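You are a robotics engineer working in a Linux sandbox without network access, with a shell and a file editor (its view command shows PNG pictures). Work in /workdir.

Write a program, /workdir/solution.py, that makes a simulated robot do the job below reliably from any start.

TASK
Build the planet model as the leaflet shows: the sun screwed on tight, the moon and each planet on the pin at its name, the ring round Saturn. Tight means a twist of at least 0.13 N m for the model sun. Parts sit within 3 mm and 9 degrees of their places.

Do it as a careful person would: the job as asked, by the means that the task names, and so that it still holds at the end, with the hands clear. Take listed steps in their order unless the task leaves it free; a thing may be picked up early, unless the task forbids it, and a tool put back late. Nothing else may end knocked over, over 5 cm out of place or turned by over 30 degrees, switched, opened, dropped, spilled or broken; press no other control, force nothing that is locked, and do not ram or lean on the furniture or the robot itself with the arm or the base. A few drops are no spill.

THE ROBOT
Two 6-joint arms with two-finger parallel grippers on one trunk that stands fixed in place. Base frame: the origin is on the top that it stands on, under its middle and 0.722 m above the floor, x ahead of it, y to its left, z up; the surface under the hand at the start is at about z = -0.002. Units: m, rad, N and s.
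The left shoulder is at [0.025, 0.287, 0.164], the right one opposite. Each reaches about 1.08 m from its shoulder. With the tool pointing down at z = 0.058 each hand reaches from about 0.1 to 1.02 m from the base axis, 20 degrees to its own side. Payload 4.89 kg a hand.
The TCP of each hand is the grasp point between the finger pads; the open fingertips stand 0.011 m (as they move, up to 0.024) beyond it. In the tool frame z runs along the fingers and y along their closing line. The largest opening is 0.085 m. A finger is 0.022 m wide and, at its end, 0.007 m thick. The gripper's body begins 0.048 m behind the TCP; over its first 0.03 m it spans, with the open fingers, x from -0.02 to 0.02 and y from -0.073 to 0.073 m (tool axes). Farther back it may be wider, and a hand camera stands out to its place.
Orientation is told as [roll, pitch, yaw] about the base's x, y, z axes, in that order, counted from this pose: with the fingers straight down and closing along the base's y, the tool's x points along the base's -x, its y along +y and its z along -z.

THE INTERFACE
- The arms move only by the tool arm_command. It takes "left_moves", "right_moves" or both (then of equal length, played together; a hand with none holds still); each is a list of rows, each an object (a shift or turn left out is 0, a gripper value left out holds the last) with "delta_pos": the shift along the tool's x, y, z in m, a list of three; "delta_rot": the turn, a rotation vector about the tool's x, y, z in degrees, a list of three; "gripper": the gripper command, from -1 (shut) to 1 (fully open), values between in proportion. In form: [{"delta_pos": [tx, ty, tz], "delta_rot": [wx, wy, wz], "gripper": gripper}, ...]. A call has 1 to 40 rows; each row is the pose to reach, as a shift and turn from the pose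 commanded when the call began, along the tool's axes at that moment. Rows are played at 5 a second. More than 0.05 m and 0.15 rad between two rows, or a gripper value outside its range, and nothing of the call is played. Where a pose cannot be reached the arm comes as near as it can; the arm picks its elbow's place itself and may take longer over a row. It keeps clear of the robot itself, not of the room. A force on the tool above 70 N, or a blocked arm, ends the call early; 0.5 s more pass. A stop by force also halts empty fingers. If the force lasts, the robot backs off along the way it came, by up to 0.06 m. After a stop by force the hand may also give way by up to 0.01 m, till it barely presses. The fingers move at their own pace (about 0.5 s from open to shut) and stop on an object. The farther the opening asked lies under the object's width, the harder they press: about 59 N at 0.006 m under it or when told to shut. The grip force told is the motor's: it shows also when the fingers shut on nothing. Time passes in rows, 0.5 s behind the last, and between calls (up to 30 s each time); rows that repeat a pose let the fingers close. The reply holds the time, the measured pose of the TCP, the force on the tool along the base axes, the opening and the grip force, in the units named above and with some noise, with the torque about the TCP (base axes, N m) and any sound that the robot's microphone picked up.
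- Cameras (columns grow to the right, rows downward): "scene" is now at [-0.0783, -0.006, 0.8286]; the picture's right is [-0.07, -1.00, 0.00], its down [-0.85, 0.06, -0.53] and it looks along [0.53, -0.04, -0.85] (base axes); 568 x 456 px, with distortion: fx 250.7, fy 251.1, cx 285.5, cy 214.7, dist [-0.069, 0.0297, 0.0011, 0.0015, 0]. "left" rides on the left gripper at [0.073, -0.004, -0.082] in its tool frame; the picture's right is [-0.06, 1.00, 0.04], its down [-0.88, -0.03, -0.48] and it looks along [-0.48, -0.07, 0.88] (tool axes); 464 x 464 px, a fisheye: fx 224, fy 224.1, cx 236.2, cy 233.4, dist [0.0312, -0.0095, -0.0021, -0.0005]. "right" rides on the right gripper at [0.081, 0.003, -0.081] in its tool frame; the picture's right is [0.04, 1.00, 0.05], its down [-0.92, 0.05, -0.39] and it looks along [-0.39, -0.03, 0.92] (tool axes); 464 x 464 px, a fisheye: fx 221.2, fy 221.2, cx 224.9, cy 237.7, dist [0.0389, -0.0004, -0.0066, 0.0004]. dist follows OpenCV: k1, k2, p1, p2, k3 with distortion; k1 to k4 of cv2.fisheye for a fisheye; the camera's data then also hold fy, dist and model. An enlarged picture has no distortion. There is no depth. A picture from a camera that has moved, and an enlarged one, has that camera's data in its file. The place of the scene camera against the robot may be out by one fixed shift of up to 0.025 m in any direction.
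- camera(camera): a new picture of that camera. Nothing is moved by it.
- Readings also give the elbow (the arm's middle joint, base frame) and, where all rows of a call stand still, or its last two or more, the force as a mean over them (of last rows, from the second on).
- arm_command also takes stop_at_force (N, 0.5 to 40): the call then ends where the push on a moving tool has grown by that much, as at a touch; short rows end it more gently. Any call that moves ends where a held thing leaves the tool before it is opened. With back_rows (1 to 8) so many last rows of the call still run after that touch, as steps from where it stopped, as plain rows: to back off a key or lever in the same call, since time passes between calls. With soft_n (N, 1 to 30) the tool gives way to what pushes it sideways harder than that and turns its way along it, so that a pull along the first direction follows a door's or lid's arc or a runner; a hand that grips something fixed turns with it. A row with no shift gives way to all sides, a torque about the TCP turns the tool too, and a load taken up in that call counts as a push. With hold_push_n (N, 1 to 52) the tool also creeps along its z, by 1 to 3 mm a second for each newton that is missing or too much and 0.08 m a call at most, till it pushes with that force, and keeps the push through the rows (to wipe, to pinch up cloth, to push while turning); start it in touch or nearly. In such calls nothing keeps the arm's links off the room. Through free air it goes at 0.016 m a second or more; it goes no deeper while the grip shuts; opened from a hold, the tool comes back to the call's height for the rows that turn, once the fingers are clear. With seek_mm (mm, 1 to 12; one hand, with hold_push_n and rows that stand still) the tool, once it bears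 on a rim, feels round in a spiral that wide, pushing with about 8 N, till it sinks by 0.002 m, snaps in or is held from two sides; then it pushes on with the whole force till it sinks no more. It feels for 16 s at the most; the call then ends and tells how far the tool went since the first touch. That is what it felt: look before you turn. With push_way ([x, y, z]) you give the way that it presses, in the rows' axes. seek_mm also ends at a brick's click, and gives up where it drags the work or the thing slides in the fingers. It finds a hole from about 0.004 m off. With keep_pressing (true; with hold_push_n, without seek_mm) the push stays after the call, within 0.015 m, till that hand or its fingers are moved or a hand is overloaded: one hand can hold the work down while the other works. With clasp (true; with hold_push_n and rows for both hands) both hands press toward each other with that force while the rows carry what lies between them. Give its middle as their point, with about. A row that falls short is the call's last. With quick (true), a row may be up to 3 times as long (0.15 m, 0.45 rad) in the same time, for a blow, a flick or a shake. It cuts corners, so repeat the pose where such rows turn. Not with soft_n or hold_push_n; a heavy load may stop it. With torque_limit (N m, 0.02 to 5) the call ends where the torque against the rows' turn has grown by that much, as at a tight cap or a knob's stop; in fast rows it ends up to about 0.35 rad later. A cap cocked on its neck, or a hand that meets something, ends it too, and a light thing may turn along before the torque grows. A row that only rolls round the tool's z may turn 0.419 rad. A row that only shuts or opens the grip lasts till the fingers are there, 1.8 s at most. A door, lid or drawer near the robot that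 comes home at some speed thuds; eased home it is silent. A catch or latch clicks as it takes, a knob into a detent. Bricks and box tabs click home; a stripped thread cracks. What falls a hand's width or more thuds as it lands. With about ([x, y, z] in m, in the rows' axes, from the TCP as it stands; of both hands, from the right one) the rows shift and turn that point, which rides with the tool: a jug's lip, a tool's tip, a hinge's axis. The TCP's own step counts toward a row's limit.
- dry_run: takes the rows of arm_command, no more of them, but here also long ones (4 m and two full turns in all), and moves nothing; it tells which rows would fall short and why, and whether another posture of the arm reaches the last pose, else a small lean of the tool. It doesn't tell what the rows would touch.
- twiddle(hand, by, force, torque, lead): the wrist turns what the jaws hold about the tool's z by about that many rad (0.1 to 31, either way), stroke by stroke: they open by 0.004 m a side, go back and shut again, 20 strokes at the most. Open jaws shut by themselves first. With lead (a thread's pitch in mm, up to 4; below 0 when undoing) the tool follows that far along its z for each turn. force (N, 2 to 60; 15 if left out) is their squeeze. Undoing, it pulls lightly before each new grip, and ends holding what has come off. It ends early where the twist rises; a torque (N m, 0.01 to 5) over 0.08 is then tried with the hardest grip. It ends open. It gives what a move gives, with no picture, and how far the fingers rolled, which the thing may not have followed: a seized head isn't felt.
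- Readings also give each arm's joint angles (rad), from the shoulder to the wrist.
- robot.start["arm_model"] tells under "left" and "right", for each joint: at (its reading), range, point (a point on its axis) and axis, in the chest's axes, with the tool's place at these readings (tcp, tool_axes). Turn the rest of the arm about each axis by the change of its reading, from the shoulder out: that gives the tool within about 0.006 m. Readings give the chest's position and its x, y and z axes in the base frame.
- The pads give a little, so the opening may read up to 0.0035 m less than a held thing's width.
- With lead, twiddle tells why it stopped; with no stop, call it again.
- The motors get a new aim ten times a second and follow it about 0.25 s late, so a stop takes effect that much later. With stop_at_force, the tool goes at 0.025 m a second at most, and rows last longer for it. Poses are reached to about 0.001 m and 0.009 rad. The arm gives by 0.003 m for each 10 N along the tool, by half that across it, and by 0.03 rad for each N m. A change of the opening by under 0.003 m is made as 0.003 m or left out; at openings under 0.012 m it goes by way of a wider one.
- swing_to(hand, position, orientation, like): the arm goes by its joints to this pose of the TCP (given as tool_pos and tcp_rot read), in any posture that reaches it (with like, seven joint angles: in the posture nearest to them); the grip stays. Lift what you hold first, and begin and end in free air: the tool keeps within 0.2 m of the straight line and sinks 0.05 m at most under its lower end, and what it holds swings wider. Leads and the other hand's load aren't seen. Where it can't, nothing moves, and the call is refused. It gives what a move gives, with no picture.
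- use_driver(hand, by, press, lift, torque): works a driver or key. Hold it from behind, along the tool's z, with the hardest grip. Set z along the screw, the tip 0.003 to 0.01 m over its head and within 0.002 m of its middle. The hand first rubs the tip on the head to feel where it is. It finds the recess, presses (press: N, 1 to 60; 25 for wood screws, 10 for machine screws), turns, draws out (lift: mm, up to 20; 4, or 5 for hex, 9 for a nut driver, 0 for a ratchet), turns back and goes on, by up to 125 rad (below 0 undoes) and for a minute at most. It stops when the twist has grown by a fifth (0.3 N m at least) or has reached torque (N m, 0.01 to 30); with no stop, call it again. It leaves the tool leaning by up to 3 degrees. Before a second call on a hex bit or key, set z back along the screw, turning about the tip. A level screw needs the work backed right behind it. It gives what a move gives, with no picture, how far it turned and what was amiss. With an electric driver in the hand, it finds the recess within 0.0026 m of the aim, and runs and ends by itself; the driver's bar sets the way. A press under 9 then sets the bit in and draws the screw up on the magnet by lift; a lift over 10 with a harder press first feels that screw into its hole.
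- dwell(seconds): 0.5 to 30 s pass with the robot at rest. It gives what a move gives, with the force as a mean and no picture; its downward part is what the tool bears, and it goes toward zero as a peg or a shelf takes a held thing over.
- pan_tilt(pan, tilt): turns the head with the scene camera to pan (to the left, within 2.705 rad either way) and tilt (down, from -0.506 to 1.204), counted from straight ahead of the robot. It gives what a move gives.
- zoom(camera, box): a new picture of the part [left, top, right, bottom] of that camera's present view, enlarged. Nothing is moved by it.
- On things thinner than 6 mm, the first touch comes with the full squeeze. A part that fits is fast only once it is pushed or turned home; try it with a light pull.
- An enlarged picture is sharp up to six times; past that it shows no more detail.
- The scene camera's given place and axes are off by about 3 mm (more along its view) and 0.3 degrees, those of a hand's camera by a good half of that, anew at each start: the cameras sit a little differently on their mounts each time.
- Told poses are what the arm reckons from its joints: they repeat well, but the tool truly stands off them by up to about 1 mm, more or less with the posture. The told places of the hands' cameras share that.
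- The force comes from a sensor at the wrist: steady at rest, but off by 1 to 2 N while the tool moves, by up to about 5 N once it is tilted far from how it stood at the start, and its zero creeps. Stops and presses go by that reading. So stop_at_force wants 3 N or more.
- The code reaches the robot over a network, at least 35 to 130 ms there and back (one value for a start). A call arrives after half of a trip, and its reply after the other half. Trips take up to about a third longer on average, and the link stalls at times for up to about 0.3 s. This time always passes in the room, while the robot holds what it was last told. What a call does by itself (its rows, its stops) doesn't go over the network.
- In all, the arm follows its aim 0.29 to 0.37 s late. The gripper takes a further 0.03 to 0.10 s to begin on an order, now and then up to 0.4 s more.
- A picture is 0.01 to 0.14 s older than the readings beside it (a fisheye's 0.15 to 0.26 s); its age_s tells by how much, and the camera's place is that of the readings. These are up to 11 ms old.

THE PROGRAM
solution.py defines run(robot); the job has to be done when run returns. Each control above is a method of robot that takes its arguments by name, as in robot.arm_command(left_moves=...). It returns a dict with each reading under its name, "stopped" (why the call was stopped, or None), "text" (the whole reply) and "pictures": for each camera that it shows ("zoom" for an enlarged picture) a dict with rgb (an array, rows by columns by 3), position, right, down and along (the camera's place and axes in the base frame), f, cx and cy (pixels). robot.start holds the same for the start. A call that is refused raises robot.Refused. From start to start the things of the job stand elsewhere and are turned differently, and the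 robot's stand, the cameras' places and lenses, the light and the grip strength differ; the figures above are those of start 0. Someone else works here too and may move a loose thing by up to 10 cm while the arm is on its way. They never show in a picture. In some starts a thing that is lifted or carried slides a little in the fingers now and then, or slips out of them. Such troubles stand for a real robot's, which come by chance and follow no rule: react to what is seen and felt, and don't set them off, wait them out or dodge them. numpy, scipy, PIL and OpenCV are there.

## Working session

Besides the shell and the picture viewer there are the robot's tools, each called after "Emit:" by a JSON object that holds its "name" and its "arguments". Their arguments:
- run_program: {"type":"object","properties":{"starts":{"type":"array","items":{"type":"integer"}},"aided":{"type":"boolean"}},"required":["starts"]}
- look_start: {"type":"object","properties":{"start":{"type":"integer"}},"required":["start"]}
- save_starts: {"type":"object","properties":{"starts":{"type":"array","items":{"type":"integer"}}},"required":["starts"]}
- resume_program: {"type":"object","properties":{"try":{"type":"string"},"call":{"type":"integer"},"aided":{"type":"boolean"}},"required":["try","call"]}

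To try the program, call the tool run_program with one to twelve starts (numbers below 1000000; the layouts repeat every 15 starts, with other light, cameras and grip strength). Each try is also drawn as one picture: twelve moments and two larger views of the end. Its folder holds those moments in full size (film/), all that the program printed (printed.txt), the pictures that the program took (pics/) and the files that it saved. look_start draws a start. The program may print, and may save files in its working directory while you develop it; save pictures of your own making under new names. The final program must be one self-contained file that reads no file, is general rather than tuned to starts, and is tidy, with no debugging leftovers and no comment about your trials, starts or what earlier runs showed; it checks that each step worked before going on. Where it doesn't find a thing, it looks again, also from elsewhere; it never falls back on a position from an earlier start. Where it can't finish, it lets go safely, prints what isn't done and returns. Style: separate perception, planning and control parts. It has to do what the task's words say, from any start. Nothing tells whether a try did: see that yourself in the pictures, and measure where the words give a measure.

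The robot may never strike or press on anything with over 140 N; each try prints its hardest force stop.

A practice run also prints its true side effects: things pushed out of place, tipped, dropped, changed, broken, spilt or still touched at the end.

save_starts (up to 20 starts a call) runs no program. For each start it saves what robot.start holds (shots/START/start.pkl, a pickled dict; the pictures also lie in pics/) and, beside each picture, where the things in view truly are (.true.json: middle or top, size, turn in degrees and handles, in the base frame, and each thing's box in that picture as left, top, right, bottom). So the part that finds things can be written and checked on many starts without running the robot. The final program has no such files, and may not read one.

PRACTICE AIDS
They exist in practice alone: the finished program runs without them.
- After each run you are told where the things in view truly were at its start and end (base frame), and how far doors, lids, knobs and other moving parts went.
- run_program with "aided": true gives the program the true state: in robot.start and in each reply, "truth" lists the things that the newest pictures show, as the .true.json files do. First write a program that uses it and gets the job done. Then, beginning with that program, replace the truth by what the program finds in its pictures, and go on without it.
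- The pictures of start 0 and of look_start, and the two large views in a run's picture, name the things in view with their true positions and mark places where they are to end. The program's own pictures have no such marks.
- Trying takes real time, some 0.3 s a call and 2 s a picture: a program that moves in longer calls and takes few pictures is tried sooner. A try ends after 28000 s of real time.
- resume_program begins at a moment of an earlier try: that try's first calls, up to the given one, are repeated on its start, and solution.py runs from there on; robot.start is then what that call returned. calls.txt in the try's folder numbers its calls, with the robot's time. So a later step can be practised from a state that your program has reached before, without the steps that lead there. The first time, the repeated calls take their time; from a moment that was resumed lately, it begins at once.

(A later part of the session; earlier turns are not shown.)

```bash
cd /workdir; cat src/d_view.py src/e_base.py src/f_parts.py; cat dev/trace.py
```

```text
# ======================================================================================
# Perception: pictures, and fitting shapes to their edges
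# ======================================================================================

@dataclass(frozen=True)
class Lens:
    """A pinhole camera; its axes are the picture's right, its down and the way it looks."""
    pos: np.ndarray
    axes: np.ndarray
    focus: float
    middle: np.ndarray

    @classmethod
    def of(cls, picture):
        axes = np.array([picture["right"], picture["down"], picture["along"]]).T
        return cls(np.array(picture["position"]), Rotation.from_matrix(axes).as_matrix(),
                   picture["f"], np.array([picture["cx"], picture["cy"]]))

    def remounted(self, error):
        """The camera after a small shift and turn in its own axes."""
        return replace(self, pos=self.pos + self.axes @ error[:3], axes=self.axes @ turn(error[3:]))

    def project(self, points):
        local = (points - self.pos) @ self.axes
        return self.middle + self.focus * local[..., :2] / np.maximum(local[..., 2:], MM)

    def grain(self, points):
        """The length that one pixel spans at these points."""
        return np.maximum((points - self.pos) @ self.axes[:, 2], MM) / self.focus

    def trace(self, contour):
        """The contour's pixels and its normals in the picture."""
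        pixels = self.project(contour.points)
        along = unit(self.project(contour.points + 0.1 * MM * contour.tangents) - pixels)
        return pixels, along[..., ::-1] * (1, -1)


TONE_MIX = np.float32([[0.2, 0.2, 0.2], [1, -1, 0], [0, -1, 1]]).T
DARK_LEVEL = 8


def tones(rgb):
    """Colours as brightness and two hues, on a log scale, so that shade changes only the first."""
    return np.log(np.float32(rgb) + DARK_LEVEL) @ TONE_MIX


def lookup(image, pixels):
    """The image's values at the nearest pixels."""
    columns = np.clip(pixels[..., 0] + 0.5, 0, image.shape[1] - 1).astype(int)
    rows = np.clip(pixels[..., 1] + 0.5, 0, image.shape[0] - 1).astype(int)
    return image[rows, columns]


def resample(image, pixels):
    return cv2.remap(image, np.float32(pixels), None, cv2.INTER_LINEAR)


class View:
    """A picture of the hand's camera, and what the hand, some spheres and the base hide in it."""

    def __init__(self, rgb, lens, pose, hand, hiding, base):
        self.lens, self.pose, self.hand, self.base = lens, pose, hand, base
        self.colours = cv2.GaussianBlur(np.float32(rgb), (0, 0), 0.8)
        self.tones = tones(self.colours)
        self._edge_fields = {}
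        self.by_hand = np.zeros(rgb.shape[:2], np.uint8)
        margin = int(4 * MM / lens.grain(pose.pos)) + 1
        for corners in hand.in_sight:
            hull = cv2.convexHull(np.int32(lens.project(pose.to_room(corners))))
            cv2.fillConvexPoly(self.by_hand, hull, 1)
            cv2.polylines(self.by_hand, [hull], True, 1, margin)
        self.free_range = np.full(rgb.shape[:2], np.inf, np.float32)
        for sphere in sorted(hiding, key=lambda sphere: -norm(sphere[:3] - lens.pos)):
            if (sphere[:3] - lens.pos) @ lens.axes[:, 2] > 2 * sphere[3]:
                outline = Contour.sphere(sphere[:3], sphere[3] + MM, lens.pos, 20).points
                cv2.fillConvexPoly(self.free_range, np.int32(lens.project(outline)),
                                   norm(sphere[:3] - lens.pos))

    def shows(self, points, pixels):
        local = self.pose.to_tool(points)
        between_pads = (norm(local) < 45 * MM) & (abs(local[..., 1]) < self.hand.opening / 2 - MM)
        inside = (pixels > 4).all(-1) & (pixels < np.array(self.by_hand.shape[::-1]) - 5).all(-1)
        if self.base:
            inside &= ~self.base.hides(points, self.lens.pos)
        return (inside & (between_pads | (lookup(self.by_hand, pixels) == 0))
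                & (norm(points - self.lens.pos) < lookup(self.free_range, pixels)))

    def edge_field(self, blur):
        """For each pixel, the doubled direction of the edge there, up to 1 long if it is clear."""
        blur = max(1, round(blur))
        if blur not in self._edge_fields:
            dy, dx = np.gradient(cv2.GaussianBlur(self.tones, (0, 0), blur), axis=(0, 1))
            doubled = np.stack([(dx * dx - dy * dy).sum(-1), (2 * dx * dy).sum(-1)], -1)
            power = (dx * dx + dy * dy).sum(-1, keepdims=True)
            self._edge_fields[blur] = doubled / (power + (0.035 / blur) ** 2)
        return self._edge_fields[blur]

    def snap(self, contour, pixels, normals, reach):
        """How far along each normal the clearest edge within reach lies; nan if there is none."""
        grain = self.lens.grain(contour.points)
        limit = np.maximum(reach / grain, 2.0)
        span = np.median(limit) * 1.3 + 6
        steps = np.arange(-span, span, 0.5)
        colours = resample(self.colours, pixels[:, None] + steps[:, None] * normals[:, None])
        profiles = colours / (colours.mean(1, keepdims=True) + DARK_LEVEL) @ TONE_MIX
        strength = norm(gaussian_filter1d(profiles, 1.5, axis=1, order=1))
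        if contour.drawn.any():
            stroke = max(1.5, 0.8 * MM / np.median(grain))
            slope = gaussian_filter1d(profiles[contour.drawn, :, 0], stroke, axis=1, order=1)
            strength[contour.drawn] = -3 * stroke * np.gradient(slope, axis=1)
        before, peak, after = strength[:, :-2], strength[:, 1:-1], strength[:, 2:]
        away = np.abs(steps[1:-1]) / limit[:, None]
        merit = peak * (1 - 0.6 * away) * ((peak > before) & (peak >= after) & (away <= 1))
        best = np.arange(len(pixels)), merit.argmax(1)
        before, peak, after = before[best], peak[best], after[best]
        shift = steps[1:-1][best[1]] + 0.25 * (after - before) / (2 * peak - before - after + 1e-9)
        return np.where(merit[best] > 0.008, shift, np.nan)


@dataclass(frozen=True)
class Fit:
    values: np.ndarray
    support: float      # share of the contour in sight that lies on edges
    count: int          # number of contour points in sight


def fit_edges(views, model, guess, spread, reaches):
    """Adjust a model's values till its contours lie on the edges in the views.

    model(values, view) gives a lens and a contour; spread tells how far each value may stray from
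    the guess; reaches are the ever smaller distances within which edges are sought.
    """
    def pixels_at(values, view, shown):
        lens, contour = model(values, view)
        return lens.project(contour.points[shown])

    guess, spread = np.asarray(guess, float), np.asarray(spread, float)
    strayed = np.zeros(len(guess))
    for reach in reaches:
        values, shifts, slopes, grains = guess + spread * strayed, [], [], []
        for view in views:
            lens, contour = model(values, view)
            shown = contour.shown & view.shows(contour.points, lens.project(contour.points))
            if shown.sum() < 5:
                continue
            contour = Contour(*(array[shown] for array in astuple(contour)))
            pixels, normals = lens.trace(contour)
            grain = lens.grain(contour.points)
            grains.append(grain)
            shifts.append(grain * view.snap(contour, pixels, normals, reach))
            moves = [pixels_at(values + nudge, view, shown) - pixels
                     for nudge in np.diag(spread / 100)]
            slopes.append(100 * (grain * (moves * normals).sum(-1)).T)
        if not shifts:
            return Fit(values, 0.0, 0)
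        shifts, slopes = np.nan_to_num(np.concatenate(shifts), nan=1.0), np.concatenate(slopes)
        step, noise = np.zeros(len(guess)), max(reach / 4, 0.2 * MM)
        for softness in (4, 2, 1, 1, 1):
            misses = (shifts - slopes @ step) / (softness * noise)
            weighted = slopes.T / (1 + misses ** 2) ** 1.5 / (2 * noise) ** 2
            step = np.linalg.solve(weighted @ slopes + np.eye(len(guess)),
                                   weighted @ shifts - strayed)
        strayed = strayed + step
    hits = np.abs(shifts - slopes @ step) < 0.3 * MM + 0.8 * np.concatenate(grains)
    return Fit(guess + spread * strayed, hits.mean(), len(hits))


# ======================================================================================
# Perception: the board and the model's base
# ======================================================================================

PLAN_STEP = 4 * MM


def plan_points(centre, span):
    """The points of a map of the level square round the centre."""
    ticks = np.arange(-span, span + PLAN_STEP / 2, PLAN_STEP)
    return centre + np.stack(np.meshgrid(ticks, ticks, [0.0]), -1)[:, :, 0]


def plan_tones(views, points):
    """By how much the tones at the points of a map differ from the board's; nan where not seen.

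    The board's tones in this light are the most common ones near its own.
    """
    plan = np.full(points.shape, np.nan, np.float32)
    for view in views:
        pixels = view.lens.project(points)
        shown = view.shows(points, pixels)
        plan[shown] = resample(view.tones, pixels)[shown]
    green, middle = tones(BOARD_COLOUR), plan[norm(points - points.mean((0, 1))) < 0.35]
    for leeway in (0.22, 0.18, 0.14, 0.1, 0.1):
        alike = (norm((middle - green)[:, 1:]) < leeway) & (middle[:, 0] < green[0] + leeway)
        green = np.median(np.vstack([green, middle[alike]]), 0)
    return plan - green


def greenness(plan):
    """From 1 for the board's green to -1 for what is unlike it; 0 for what is not seen."""
    return np.nan_to_num(1 - 2 * np.tanh(norm(plan * (0.5, 1, 0.7)) / 0.22))


def blueness(plan):
    return np.nan_to_num(np.tanh((plan[..., 2] - 0.2) / 0.1))


def best_rectangle(inner, outer, centre, size):
    """The rectangle that scores best on the inner map, with a rim that does on the outer map."""
    def total(image, box):
        return cv2.boxFilter(image, -1, tuple(box), normalize=False, borderType=cv2.BORDER_CONSTANT)

    box = np.round(size / PLAN_STEP / 2).astype(int) * 2 + 1
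    framed = box + 12
    middle, found = (len(inner) - 1) / 2, []
    for degrees in range(0, 180, 2):
        swivel = cv2.getRotationMatrix2D((middle, middle), degrees, 1)
        within, around = (cv2.warpAffine(image, swivel, image.shape) for image in (inner, outer))
        score = (total(within, box) / box.prod()
                 + (total(around, framed) - total(around, box)) / (framed.prod() - box.prod()))
        _, merit, _, (column, row) = cv2.minMaxLoc(score)
        slab = Slab(centre, np.radians(degrees), size)
        shift = PLAN_STEP * np.array([column - middle, row - middle, 0])
        found.append((merit, replace(slab, centre=slab.to_room(shift))))
    return max(found, key=lambda entry: entry[0])[1]


def spot_base(views, near):
    """The base, roughly and either way round: a bluish rectangle on green."""
    centre = near * LEVEL + BASE_HEIGHT * UP
    plan = plan_tones(views, plan_points(centre, 0.5))
    slab = best_rectangle(blueness(plan), greenness(plan), centre, 0.97 * BASE_SIZE)
    return Base(slab.centre, slab.yaw, slab.size)


def find_board(views, base):
    centre = base.centre - base.scale * BASE_HEIGHT * UP
    points = plan_points(centre, 0.56)
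    green = np.where(base.beyond(points) < 10 * MM, 1, greenness(plan_tones(views, points)))
    return best_rectangle(green, -green, centre, base.scale * BOARD_SIZE)


def base_from(values):
    return Base(values[:3], values[3], values[4] * BASE_SIZE)


def recognise_base(views, rough):
    """The base as its edges and orbits show it, or None if they are not there."""
    def model(values, view):
        return view.lens, base_from(values).contour(view.lens.pos)

    def edges_alone(values, view):
        contour = base_from(values).contour(view.lens.pos, SITES)
        return view.lens, contour.only(~contour.drawn)

    spread = [0.02, 0.02, 0.01, 0.1, 0.05]
    outline = fit_edges(views, edges_alone, [*rough.centre, rough.yaw, rough.scale], spread,
                        np.array([16, 10, 5]) * MM).values
    fits = [fit_edges(views, model, outline + [0, 0, 0, flip, 0], spread,
                      np.array([6, 4, 2]) * MM) for flip in (0, np.pi)]
    best = max(fits, key=lambda fit: fit.support)
    return base_from(best.values) if best.support > 0.6 else None


def calibrate(views, base):
    """The base, and the error of the camera's mount, from views of the base from all round."""
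    def model(values, view):
        return view.lens.remounted(values[5:]), base_from(values).contour(view.lens.pos)

    fit = fit_edges(views, model, [*base.centre, base.yaw, base.scale, *np.zeros(6)],
                    [0.01, 0.01, 0.01, 0.05, 0.05, *[0.6 * MM] * 3, *[0.002] * 3],
                    np.array([7, 5, 3, 2, 1, 1]) * MM)
    if fit.support < 0.6:
        raise Trouble("the views of the base do not agree")
    return base_from(fit.values), fit.values[5:]


def track_base(views, base):
    """The base after a small shift, or None if it is not there."""
    def model(values, view):
        return view.lens, base_from(values).contour(view.lens.pos)

    fit = fit_edges(views, model, [*base.centre, base.yaw, base.scale],
                    [3 * MM, 3 * MM, 0, 0.01, 0], np.array([6, 4, 2, 1, 0.6]) * MM)
    return base_from(fit.values) if fit.support > 0.5 else None


# ======================================================================================
# Perception: the parts
# ======================================================================================

CONVINCING = 0.55   # the least merit of a sighting


@dataclass(frozen=True)
class Sighting:
    centre: np.ndarray
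    axis: np.ndarray
    merit: float


@dataclass(frozen=True)
class Play:
    """How far a fit may shift a part along three axes, and swing it about them."""
    shift: tuple
    swing: tuple
    axes: np.ndarray = field(default_factory=lambda: np.eye(3))


def best_of(sightings, least=CONVINCING):
    """The most convincing of some sightings, or None."""
    good = [seen for seen in sightings if seen and seen.merit > least]
    return max(good, key=lambda seen: seen.merit, default=None)


def colour_mismatch(views, part, centres, axis):
    """How unlike the part's hue the views are at these places; about 1 is as much as may be."""
    wanted = tones(part.colour)[1:]
    along = unit(wanted)
    leeway = 0.2 + norm(wanted) * np.array([0.7, 0.4])
    total, count = np.zeros(len(centres)), np.zeros(len(centres))
    for view in views:
        seen = view.shows(centres, view.lens.project(centres))
        face = part.form.face(centres[seen], axis, view.lens.pos)
        off = lookup(view.tones, view.lens.project(face))[..., 1:] - wanted
        off = np.stack([off @ along, off @ (along[::-1] * (1, -1))], -1)
        total[seen] += np.median(norm(off / leeway), -1)
        count += seen
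    return np.where(count > 0, total / np.maximum(count, 1), np.inf)


def edge_match(views, form, centres, axis, step):
    """How well edges run along the form's contour at these places, up to 1."""
    total, count = np.zeros(len(centres)), 6
    for view in views:
        contour = form.contour(centres, axis, view.lens.pos, 18)
        pixels, normals = view.lens.trace(contour)
        shown = contour.shown & view.shows(contour.points, pixels)
        if shown.any():
            blur = 0.5 * step / np.median(view.lens.grain(contour.points[shown]))
            across, down = np.moveaxis(normals, -1, 0)
            doubled = np.stack([across * across - down * down, 2 * across * down], -1)
            total += ((lookup(view.edge_field(blur), pixels) * doubled).sum(-1) * shown).sum(-1)
            count = count + shown.sum(-1)
    return total / count


def likely_places(views, part, centres, axis, step):
    """The few of these places at which the views look most like the part, with their scores."""
    scores = np.full(len(centres), -np.inf)
    for batch in np.array_split(np.arange(len(centres)), len(centres) // 2000 + 1):
        mismatch = colour_mismatch(views, part, centres[batch], axis)
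        batch, mismatch = batch[mismatch < 1.4], mismatch[mismatch < 1.4]
        scores[batch] = edge_match(views, part.form, centres[batch], axis, step) - 0.15 * mismatch
    places = []
    while len(places) < 4 and np.isfinite(scores).any():
        places.append(Sighting(centres[scores.argmax()], axis, scores.max()))
        scores[norm(centres - places[-1].centre) < 3 * step] = -np.inf
    return places


def measure(views, part, guess, step, play):
    """Fit the part to the edges round a guess that is good to about a step."""
    def placed(values):
        return guess.centre + play.axes @ values[:3], turn(play.axes @ values[3:6]) @ guess.axis

    def model(values, view):
        return view.lens, part.form.scaled(values[6]).contour(*placed(values), view.lens.pos, 48)

    fit = fit_edges(views, model, [*np.zeros(6), 1], [*play.shift, *play.swing, 0.006],
                    [1.3 * step + 0.5 * MM, step, 0.7 * MM, 0.6 * MM])
    centre, axis = placed(fit.values)
    mismatch = colour_mismatch(views, part, centre[None], axis)[0]
    merit = fit.support * fit.count / (fit.count + 4) - 0.4 * max(0.0, mismatch - 0.7)
    return Sighting(centre, axis, merit)


def find_part(views, part, trials, step, play, least=CONVINCING):
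    """The best sighting of the part, or None if there is no good one.

    trials are pairs of centres, a step apart, and an axis.
    """
    guesses = [guess for centres, axis in trials
               for guess in likely_places(views, part, centres, axis, step)]
    guesses.sort(key=lambda guess: -guess.merit)
    return best_of((measure(views, part, guess, step, play) for guess in guesses[:5]), least)


def find_near(views, part, span, rise):
    """The part within span of where it is thought to be, at a height that is good to a rise."""
    return find_part(views, part, [(grid(part.centre, span, MM), part.axis)], MM,
                     Play((3 * MM, 3 * MM, rise), (0.01, 0.01, 0.01)))


def find_racked(views, part, spots):
    """The part standing upright in a rack at one of these spots."""
    return find_part(views, part, [(spots + (part.form.rack + part.form.foot) * UP, UP)], 2 * MM,
                     Play((6 * MM, 6 * MM, 0.3 * MM), (0.01, 0.01, 0.01)))


def find_fallen(views, part, spots):
    """Roughly, the part lying in any way at one of these spots."""
    form = part.form.plain()
    trials = ((spots + form.height(axis) * UP - form.waist * axis * LEVEL, axis)
              for axis in form.resting_axes())
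    return find_part(views, replace(part, form=form), trials, 3 * MM,
                     Play((6 * MM, 6 * MM, 1.5 * MM), (0.1, 0.1, 0.1)), CONVINCING - 0.1)


def find_underside(view, ball):
    """The ball's axis from the dark hole in its flat, or None if that does not face the camera."""
    def darkness(axes):
        points = (form.face(ball.centre, axes, view.lens.pos), ball.centre - form.foot * axes)
        wood, hole = (lookup(view.tones, view.lens.project(spots))[..., 0] for spots in points)
        return np.percentile(wood, 25, axis=-1) - hole

    disc, mouth = max(5.1 * MM, 0.36 * ball.form.radius), (5 if ball.screwed else 3.3) * MM
    form = Underside(disc, np.sqrt(ball.form.radius ** 2 - disc ** 2), 0, mouth)
    axes = directions(int(4 * np.pi * (form.foot / MM) ** 2))
    axes = axes[(axes @ unit(ball.centre - view.lens.pos) > 0.25) & (darkness(axes) > 0.25)]
    seen = find_part([view], replace(ball, form=form, colour=WOOD),
                     [(ball.centre[None], axis) for axis in axes], MM,
                     Play((0.2 * MM,) * 3, (0.1,) * 3))
    return seen if seen and darkness(seen.axis) > 0.3 else None


def find_lie(views, part):
    """How the part lies, from close views from all round; None if it is not there.

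    A plain ball whose hole shows in none of the views is taken to stand upright.
    """
    form = part.form.plain()
    offsets = np.array(list(product((-3, 0, 3), repeat=3))) * MM
    axes = {Ball: [UP], Ring: directions(600)[:300], Rod: directions(900)}[type(form)]
    trials = [(part.middle - form.waist * axis + offsets, axis) for axis in axes]
    seen = find_part(views, replace(part, form=form), trials, 3 * MM,
                     Play((3 * MM,) * 3, (0.15,) * 3), CONVINCING + 0.1)
    if seen and isinstance(part.form, FlangedBall):
        seen = find_part(views, part, [(seen.centre[None], axis) for axis in directions(2000)],
                         1.2 * MM, Play((0.3 * MM,) * 3, (0.1,) * 3))
    if seen and isinstance(form, Ball):
        ball = replace(part, centre=seen.centre)
        seen = best_of(find_underside(view, ball) for view in views) or seen
    return replace(seen, axis=UP) if seen and slant(seen.axis) < 0.07 else seen


def find_shown(view, ball):
    """The axis of a ball that the other hand holds up to the camera, or None."""
    ball = replace(ball, form=ball.form.plain())
    centres = ball.centre + np.array(list(product(range(-6, 7, 2), repeat=3))) * MM
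    sightings = [measure([view], ball, guess, 2 * MM, Play((2 * MM,) * 3, (0,) * 3))
                 for guess in likely_places([view], ball, centres, UP, 2 * MM)]
    seen = max(sightings, key=lambda seen: seen.merit, default=None)
    return seen and find_underside(view, replace(ball, centre=seen.centre))


def find_held(view, part):
    """The part between the pads, where it may have slid or swung since it was gripped.

    A slide along the line of sight does not show.
    """
    jaws, sight = view.pose.axes[:, 1], unit(part.centre - view.lens.pos)
    across = unit(np.cross(jaws, sight))
    part = replace(part, form=part.form.bared())
    sway = 0.0 if isinstance(part.form, Ball) else 0.03
    play = Play((2 * MM, 0.15 * MM, 0), (0, sway, 0), np.c_[across, jaws, sight])
    centres = part.centre + np.arange(-8, 9)[:, None] * MM * across
    swings = np.radians(np.arange(-24, 25, 3)) if sway else [0.0]
    slid = find_part([view], part, [(centres, turn(swing * jaws) @ part.axis) for swing in swings],
                     MM, play)
    kept = measure([view], part, part, MM, play)
    if slid and slid.merit > max(kept.merit + 0.15, 0.75):
        return slid
    return best_of([kept])




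_run = run
def run(robot):
    import pickle, time, traceback
    log = open('log.txt', 'w'); real = robot; raw = []; st = dict(n=0, depth=0, truth={}, t=0); events = []
    def P(*a): print('  ' * st['depth'] + ' '.join(map(str, a)), file=log, flush=True)
    def mm(v): return (np.asarray(v) * 1000).round(1).tolist()
    def fmt(x):
        if isinstance(x, Part): return x.name
        if isinstance(x, Pose): return f'Pose({mm(x.pos)},{x.yaw:.2f},{np.degrees(norm(x.lean)):.0f})'
        if isinstance(x, Base): return f'Base({mm(x.centre)},{np.degrees(x.yaw):.2f},{x.scale:.4f})'
        if isinstance(x, Slab): return f'Slab({mm(x.centre)},{np.degrees(x.yaw):.2f})'
        if isinstance(x, Hold): return f'Hold({x.part.name},{mm(x.centre)},{x.axis.round(3).tolist()})'
        if isinstance(x, Sighting): return f'Seen({mm(x.centre)},{x.axis.round(3).tolist()},{x.merit:.2f})'
        if isinstance(x, np.ndarray): return str(mm(x)) if x.size < 7 else '..'
        if isinstance(x, View): return f'v{x.n}'
        if isinstance(x, (tuple, list)): return '(' + ','.join(map(fmt, x[:8])) + ')'
        if isinstance(x, (float, np.floating)): return f'{x:.4g}'
        return str(x) if isinstance(x, (int, str, bool, np.bool_, type(None))) else ''
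    def note(tr):
        for t in tr:
            old = st['truth'].setdefault(t['name'], [])
            new = (t['centre'], t.get('tilt'))
            if not any(norm(np.subtract(o[0], new[0])) < 0.0009 and o[1] == new[1] for o in old):
                if old and ('model' in t['name'] or 'rod' in t['name'] or 'ring' in t['name'] or 'leaflet' in t['name']): P('   TRUTH', t['name'], t['centre'], 'tilt', t.get('tilt'), 'yaw', t.get('yaw'), t.get('foot_top_z'))
                old.append(new); del old[:-(3 if 'rod' in t['name'] else 1)]
    class Spy:
        def __getattr__(s, n):
            a = getattr(real, n)
            if n in ('start', 'Refused'): return a
            def f(**k):
                r = a(**k); st['n'] += 1
                if 'left_tool_pos' in r:
                    st['t'] = r['time']; h = 'right' if 'right_moves' in k else 'left'
                    ex = [l for l in r['text'].split('\n') if not l.startswith(('left_', 'right_', 'time', 'chest', 'head', 'left joints', 'right joints'))]
                    P(f"#{st['n']} {r['time']} {n[:5]}", *[(len(b) if 'moves' in a else f'{a[:4]}={b}') for a, b in k.items() if a not in ('push_way', 'seconds', 'hand')], mm(r[h + '_tool_pos']), 'F', r[h + '_contact_force'], 'w', mm(r[h + '_gripper_width']), 'T', r[h + '_ft_torque'][2], *[l.replace('(left hand): the force on the tool changed by as much as was asked; the commanded pose now lies on the row\'s line, as far along as the tool got','FORCE') for l in ex])
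                held = None
                if 'truth' in r and r.get('left_gripper_force', 0) > 10 and 'b' in st:
                    ax = Rotation.from_euler('xyz', r['left_tcp_rot']).as_matrix() @ FINGERS_DOWN
                    c = [(norm((np.subtract(t['centre'], r['left_tool_pos']) @ ax - (0, 0, 0.02)) * (1, 1, 0.6)), i) for i, t in enumerate(r['truth']) if 'base' not in t['name']]
                    if c and min(c)[0] < 0.05 and r['left_gripper_width'] > 0.003:
                        held = r['truth'][min(c)[1]]; loc = np.subtract(held['centre'], r['left_tool_pos']) @ ax
                        o = st.get('held')
                        if o is None or o[0] != held['name']: P('   HELD', held['name'], mm(loc), held.get('tilt')); st['held'] = (held['name'], loc, held.get('tilt') or 0)
                        elif norm(o[1] - loc) > 0.0017 or abs((held.get('tilt') or 0) - o[2]) > 1: P('   SLID', held['name'], mm(o[1]), o[2], '->', mm(loc), held.get('tilt')); st['held'] = (held['name'], loc, held.get('tilt') or 0)
                elif 'left_gripper_force' in r: st['held'] = None
                note([t for t in r.get('truth', []) if t is not held])
                if 'truth' in r: st['last'] = r['truth']
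                return r
            return f
    note(real.start.get('truth', []))
    init = View.__init__
    def rec(self, *a):
        init(self, *a); self.n = len(raw); raw.append((cv2.imencode('.png', a[0])[1], astuple(a[1]), astuple(a[2]), a[3].opening, st['b'].eye.place, st.get('last'), np.array(a[4])))
    View.__init__ = rec
    def traced(f, name):
        def g(*a, **k):
            if a and isinstance(a[0], (Builder, Scout)): st['b'] = a[0].rig
            leaf = not (a and isinstance(a[0], (Builder, Scout))); t = time.process_time()
            if not leaf: P('>', name, *map(fmt, a[1:]))
            st['depth'] += 1
            try: r = f(*a, **k)
            except Trouble as e: P('TROUBLE', e); raise
            finally: st['depth'] -= 1
            if leaf: P('=', name, *map(fmt, a), '->', fmt(r), f'({time.process_time() - t:.1f}s)')
            elif r is not None: P('<', name, fmt(r))
            return r
        return g
    st['P'] = P; spy = Spy()
    if 'experiment' in globals(): experiment(st, spy)
    for C in (Builder, Scout):
      for n, f in list(vars(C).items()):
        if callable(f) and n not in ('__init__', 'viewpoint', 'look', 'look_round', 'holds', 'check_grip', 'build', 'mount'): setattr(C, n, traced(f, n))
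    for n in ('grasp', 'parking'): setattr(Planner, n, traced(getattr(Planner, n), n))
    for n in ('spot_base', 'recognise_base', 'calibrate', 'find_board', 'track_base', 'find_near', 'find_racked', 'find_fallen', 'find_lie', 'find_held', 'find_shown'): globals()[n] = traced(globals()[n], n)
    try: _run(spy)
    finally:
        b = st.get('b'); sc = b and b.scene
        pickle.dump(dict(raw=raw, base=sc and astuple(sc.base), board=sc and astuple(sc.board), err=b and b.eye.mount_error), open('data.pkl', 'wb'))
```

```bash
cd /workdir; ls runs/031_start75; cat runs/031_start75/printed.txt; grep -n "FAULT\|TROUBLE\|> search\|> advance" runs/031_start75/log.txt
```

```text
calls.txt
data.pkl
film
film.png
log.txt
pics
printed.txt
solution.py
FAULT Mars
Trouble: Mars is not between the fingers.
FAULT the rod of Neptune
Trouble: the rod of Neptune is not between the fingers.
Trouble: the rod of Neptune is nowhere to be seen.
Trouble: the arm did not get to its goal (None).
Stopped: the base of the model is nowhere to be seen.
Not mounted: the rod of Uranus, the rod of Neptune, Jupiter, Saturn, Uranus, Neptune, the ring.
56:> advance sun
192:> advance Mercury
229:> advance Venus
269:> advance Earth
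307:> advance moon
349:> advance Mars
363:    FAULT Mars 0 22
366:    TROUBLE Mars is not between the fingers
367:  TROUBLE Mars is not between the fingers
387:> advance Mars
388:  > search Mars
602:> advance the rod of Jupiter
645:> advance the rod of Saturn
687:> advance the rod of Uranus
732:> advance the rod of Neptune
746:    FAULT the rod of Neptune 0 28
748:    TROUBLE the rod of Neptune is not between the fingers
749:  TROUBLE the rod of Neptune is not between the fingers
773:> advance the rod of Neptune
774:  > search the rod of Neptune
879:    TROUBLE the rod of Neptune is nowhere to be seen
880:  TROUBLE the rod of Neptune is nowhere to be seen
881:> advance Jupiter
885:    TROUBLE the arm did not get to its goal (None)
886:  TROUBLE the arm did not get to its goal (None)
911:    TROUBLE the base of the model is nowhere to be seen
912:  TROUBLE the base of the model is nowhere to be seen
```

```bash
cd /workdir; cat runs/031_start77/printed.txt; grep -n "FAULT\|TROUBLE\|> search\|> advance" runs/031_start77/log.txt; cat runs/031_start83/printed.txt; cat dev/ed.py dev/dv.py dev/sum.sh
```

```text
FAULT Mercury
Trouble: Mercury is not between the fingers.
FAULT Jupiter
Trouble: Jupiter is not between the fingers.
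FAULT Saturn
Trouble: Saturn is not between the fingers.
Trouble: the hand cannot get at Saturn.
Trouble: the hand cannot get at Saturn.
Trouble: the hand cannot get at Saturn.
Trouble: the hand cannot get at Saturn.
Trouble: the hand cannot get at Saturn.
Trouble: the hand cannot get at Saturn.
Trouble: the hand cannot get at Saturn.
Trouble: the hand cannot get at Saturn.
Trouble: the arm did not get to its goal (stopped in row 8 (left hand): the held thing left the tool; the commanded pose is now the measured one).
Trouble: the arm did not get to its goal (stopped in row 16 (left hand): the held thing left the tool; the commanded pose is now the measured one).
Trouble: Neptune is nowhere to be seen.
Trouble: the hand cannot get at Saturn.
Trouble: the hand cannot get at Saturn.
Trouble: the hand cannot get at Saturn.
Trouble: the hand cannot get at Saturn.
Trouble: Saturn is not where it was.
Trouble: the hand cannot get at Saturn.
Trouble: Saturn is not where it was.
Trouble: the hand cannot get at Saturn.
Trouble: the hand cannot get at Saturn.
Trouble: Neptune is nowhere to be seen.
Stopped: the base of the model is nowhere to be seen.
Not mounted: Saturn, Neptune, the ring.
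56:> advance sun
177:> advance Mercury
192:    FAULT Mercury 9 25
195:    TROUBLE Mercury is not between the fingers
196:  TROUBLE Mercury is not between the fingers
212:> advance Mercury
213:  > search Mercury
349:> advance Venus
388:> advance Earth
429:> advance moon
468:> advance Mars
508:> advance the rod of Jupiter
547:> advance the rod of Saturn
588:> advance the rod of Uranus
628:> advance the rod of Neptune
669:> advance Jupiter
683:    FAULT Jupiter 5 17
686:    TROUBLE Jupiter is not between the fingers
687:  TROUBLE Jupiter is not between the fingers
712:> advance Jupiter
713:  > search Jupiter
813:> advance Saturn
827:    FAULT Saturn 19 26
831:    TROUBLE Saturn is not between the fingers
832:  TROUBLE Saturn is not between the fingers
857:> advance Saturn
858:  > search Saturn
884:      TROUBLE the hand cannot get at Saturn
885:    TROUBLE the hand cannot get at Saturn
886:  TROUBLE the hand cannot get at Saturn
911:> advance Saturn
912:  > search Saturn
938:      TROUBLE the hand cannot get at Saturn
939:    TROUBLE the hand cannot get at Saturn
940:  TROUBLE the hand cannot get at Saturn
965:> advance Saturn
966:  > search Saturn
992:      TROUBLE the hand cannot get at Saturn
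993:    TROUBLE the hand cannot get at Saturn
994:  TROUBLE the hand cannot get at Saturn
1019:> advance Saturn
1020:  > search Saturn
1046:      TROUBLE the hand cannot get at Saturn
1047:    TROUBLE the hand cannot get at Saturn
1048:  TROUBLE the hand cannot get at Saturn
1073:> advance Saturn
1074:  > search Saturn
1100:      TROUBLE the hand cannot get at Saturn
1101:    TROUBLE the hand cannot get at Saturn
1102:  TROUBLE the hand cannot get at Saturn
1127:> advance Saturn
1128:  > search Saturn
1154:      TROUBLE the hand cannot get at Saturn
1155:    TROUBLE the hand cannot get at Saturn
1156:  TROUBLE the hand cannot get at Saturn
1181:> advance Saturn
1182:  > search Saturn
1208:      TROUBLE the hand cannot get at Saturn
1209:    TROUBLE the hand cannot get at Saturn
1210:  TROUBLE the hand cannot get at Saturn
1235:> advance Saturn
1236:  > search Saturn
1262:      TROUBLE the hand cannot get at Saturn
1263:    TROUBLE the hand cannot get at Saturn
1264:  TROUBLE the hand cannot get at Saturn
1289:> advance Uranus
1331:> advance Neptune
1347:    TROUBLE the arm did not get to its goal (stopped in row 8 (left hand): the held thing left the tool; the commanded pose is now the measured one)
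1348:  TROUBLE the arm did not get to its goal (stopped in row 8 (left hand): the held thing left the tool; the commanded pose is now the measured one)
1374:> advance Neptune
1375:  > search Neptune
1440:    TROUBLE the arm did not get to its goal (stopped in row 16 (left hand): the held thing left the tool; the commanded pose is now the measured one)
1441:  TROUBLE the arm did not get to its goal (stopped in row 16 (left hand): the held thing left the tool; the commanded pose is now the measured one)
1469:> advance Neptune
1470:  > search Neptune
1611:    TROUBLE Neptune is nowhere to be seen
1612:  TROUBLE Neptune is nowhere to be seen
1632:> advance Saturn
1633:  > search Saturn
1659:      TROUBLE the hand cannot get at Saturn
1660:    TROUBLE the hand cannot get at Saturn
1661:  TROUBLE the hand cannot get at Saturn
1686:> advance Saturn
1687:  > search Saturn
1713:      TROUBLE the hand cannot get at Saturn
1714:    TROUBLE the hand cannot get at Saturn
1715:  TROUBLE the hand cannot get at Saturn
1740:> advance Saturn
1741:  > search Saturn
1767:      TROUBLE the hand cannot get at Saturn
1768:    TROUBLE the hand cannot get at Saturn
1769:  TROUBLE the hand cannot get at Saturn
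1794:> advance Saturn
1795:  > search Saturn
1821:      TROUBLE the hand cannot get at Saturn
1822:    TROUBLE the hand cannot get at Saturn
1823:  TROUBLE the hand cannot get at Saturn
1848:> advance Saturn
1849:  > search Saturn
1881:      TROUBLE Saturn is not where it was
1882:    TROUBLE Saturn is not where it was
1883:  TROUBLE Saturn is not where it was
1908:> advance Saturn
1909:  > search Saturn
1935:      TROUBLE the hand cannot get at Saturn
1936:    TROUBLE the hand cannot get at Saturn
1937:  TROUBLE the hand cannot get at Saturn
1962:> advance Saturn
1963:  > search Saturn
1995:      TROUBLE Saturn is not where it was
1996:    TROUBLE Saturn is not where it was
1997:  TROUBLE Saturn is not where it was
2022:> advance Saturn
2023:  > search Saturn
2049:      TROUBLE the hand cannot get at Saturn
2050:    TROUBLE the hand cannot get at Saturn
2051:  TROUBLE the hand cannot get at Saturn
2076:> advance Saturn
2077:  > search Saturn
2103:      TROUBLE the hand cannot get at Saturn
2104:    TROUBLE the hand cannot get at Saturn
2105:  TROUBLE the hand cannot get at Saturn
2130:> advance Neptune
2131:  > search Neptune
2269:    TROUBLE Neptune is nowhere to be seen
2270:  TROUBLE Neptune is nowhere to be seen
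2290:    TROUBLE the base of the model is nowhere to be seen
2291:  TROUBLE the base of the model is nowhere to be seen
FAULT sun
Trouble: sun is not between the fingers.
Trouble: sun is not where it was.
FAULT the rod of Saturn
Trouble: the rod of Saturn is not between the fingers.
Trouble: the hand cannot get at the rod of Saturn.
Trouble: the hand cannot get at the rod of Saturn.
Trouble: the hand cannot get at the rod of Saturn.
Trouble: the hand cannot get at the rod of Saturn.
Trouble: the hand cannot get at the rod of Saturn.
Trouble: the hand cannot get at the rod of Saturn.
Trouble: the hand cannot get at the rod of Saturn.
Trouble: the hand cannot get at the rod of Saturn.
Trouble: the hand cannot get at the rod of Saturn.
Trouble: the hand cannot get at the rod of Saturn.
Trouble: the hand cannot get at the rod of Saturn.
Trouble: the hand cannot get at the rod of Saturn.
Trouble: the hand cannot get at the rod of Saturn.
Trouble: the hand cannot get at the rod of Saturn.
Trouble: the hand cannot get at the rod of Saturn.
Trouble: the hand cannot get at the rod of Saturn.
Trouble: the hand cannot get at the rod of Saturn.
Not mounted: the rod of Saturn, Saturn, the ring.
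def sub(f,a,b):
    f='/workdir/'+f;s=open(f).read()
    if s.count(a)!=1: return print('FAILED sub',f,repr(a[:70]),s.count(a))
    open(f,'w').write(s.replace(a,b))
def between(f,a,z,b):
    "replace from a up to (not including) z; z=None: to the end"
    f='/workdir/'+f;s=open(f).read()
    if s.count(a)!=1 or (z and z not in s[s.index(a)+1:]):
        open('/tmp/failed_%d.txt'%len(b),'w').write(b);return print('FAILED between',f,repr(a[:70]),s.count(a),'/tmp/failed_%d.txt'%len(b))
    i=s.index(a); j=len(s) if z is None else s.index(z,i+1); open(f,'w').write(s[:i]+b+s[j:])
import glob,pickle,sys,json,time
sys.path.insert(0,'/workdir/dev')
from ut import lay,get,tile,load
for f in sorted(glob.glob('/workdir/src/[a-h]_*.py')): exec(compile(open(f).read(),f,'exec'))
np.set_printoptions(precision=4,suppress=True,linewidth=200)
def mkview(r,err=None):
    rgb,l,p,o,pl=r[:5];rgb=rgb if rgb.ndim==3 else cv2.imdecode(rgb,1);L=Lens(*l)
    v=View(rgb,L if err is None else L.remounted(err),Pose(*p),HandShape(o,pl),r[6] if len(r)>6 else (),globals().get('base'));v.rgb=rgb;return v
def draw(v,cons,lens=None,mask=True):
    im=v.rgb.copy();lens=lens or v.lens
    if mask:
        cs,_=cv2.findContours(v.by_hand|np.uint8(v.free_range<9),cv2.RETR_LIST,cv2.CHAIN_APPROX_SIMPLE);cv2.drawContours(im,cs,-1,(255,0,255),1)
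    for c in cons:
        px=lens.project(c.points)
        for q in px[c.shown&v.shows(c.points,px)]: cv2.circle(im,tuple((q*16).astype(int)),16,(255,0,0),-1,cv2.LINE_AA,4)
    return im
def loadrun(r):
    d=pickle.load(open(glob.glob(f'/workdir/runs/{r}/data.pkl')[0],'rb'))
    class L:
        def __getitem__(s,i): return mkview(d['raw'][i]) if not isinstance(i,slice) else [mkview(r) for r in d['raw'][i]]
    return d,L()
# condensed log of the troubled parts
for r in "$@"; do echo "== $r"; grep -E "FAULT|SLID|^ {0,2}TROUBLE|find_lie|find_shown.*Seen|find_fallen|parking|> search|thud" runs/$r/log.txt | grep -v "SLID model saturn.* [23][0-9]\.[0-9]\] 0 ->" | sed -E 's/\(v[v0-9,]*\)//; s/^ *//; s/#([0-9]+) .*(heard.*)/#\1 \2/; s/Hold\(//; s/Pose\([^)]*\) ->/->/' | cut -c1-150; done
```

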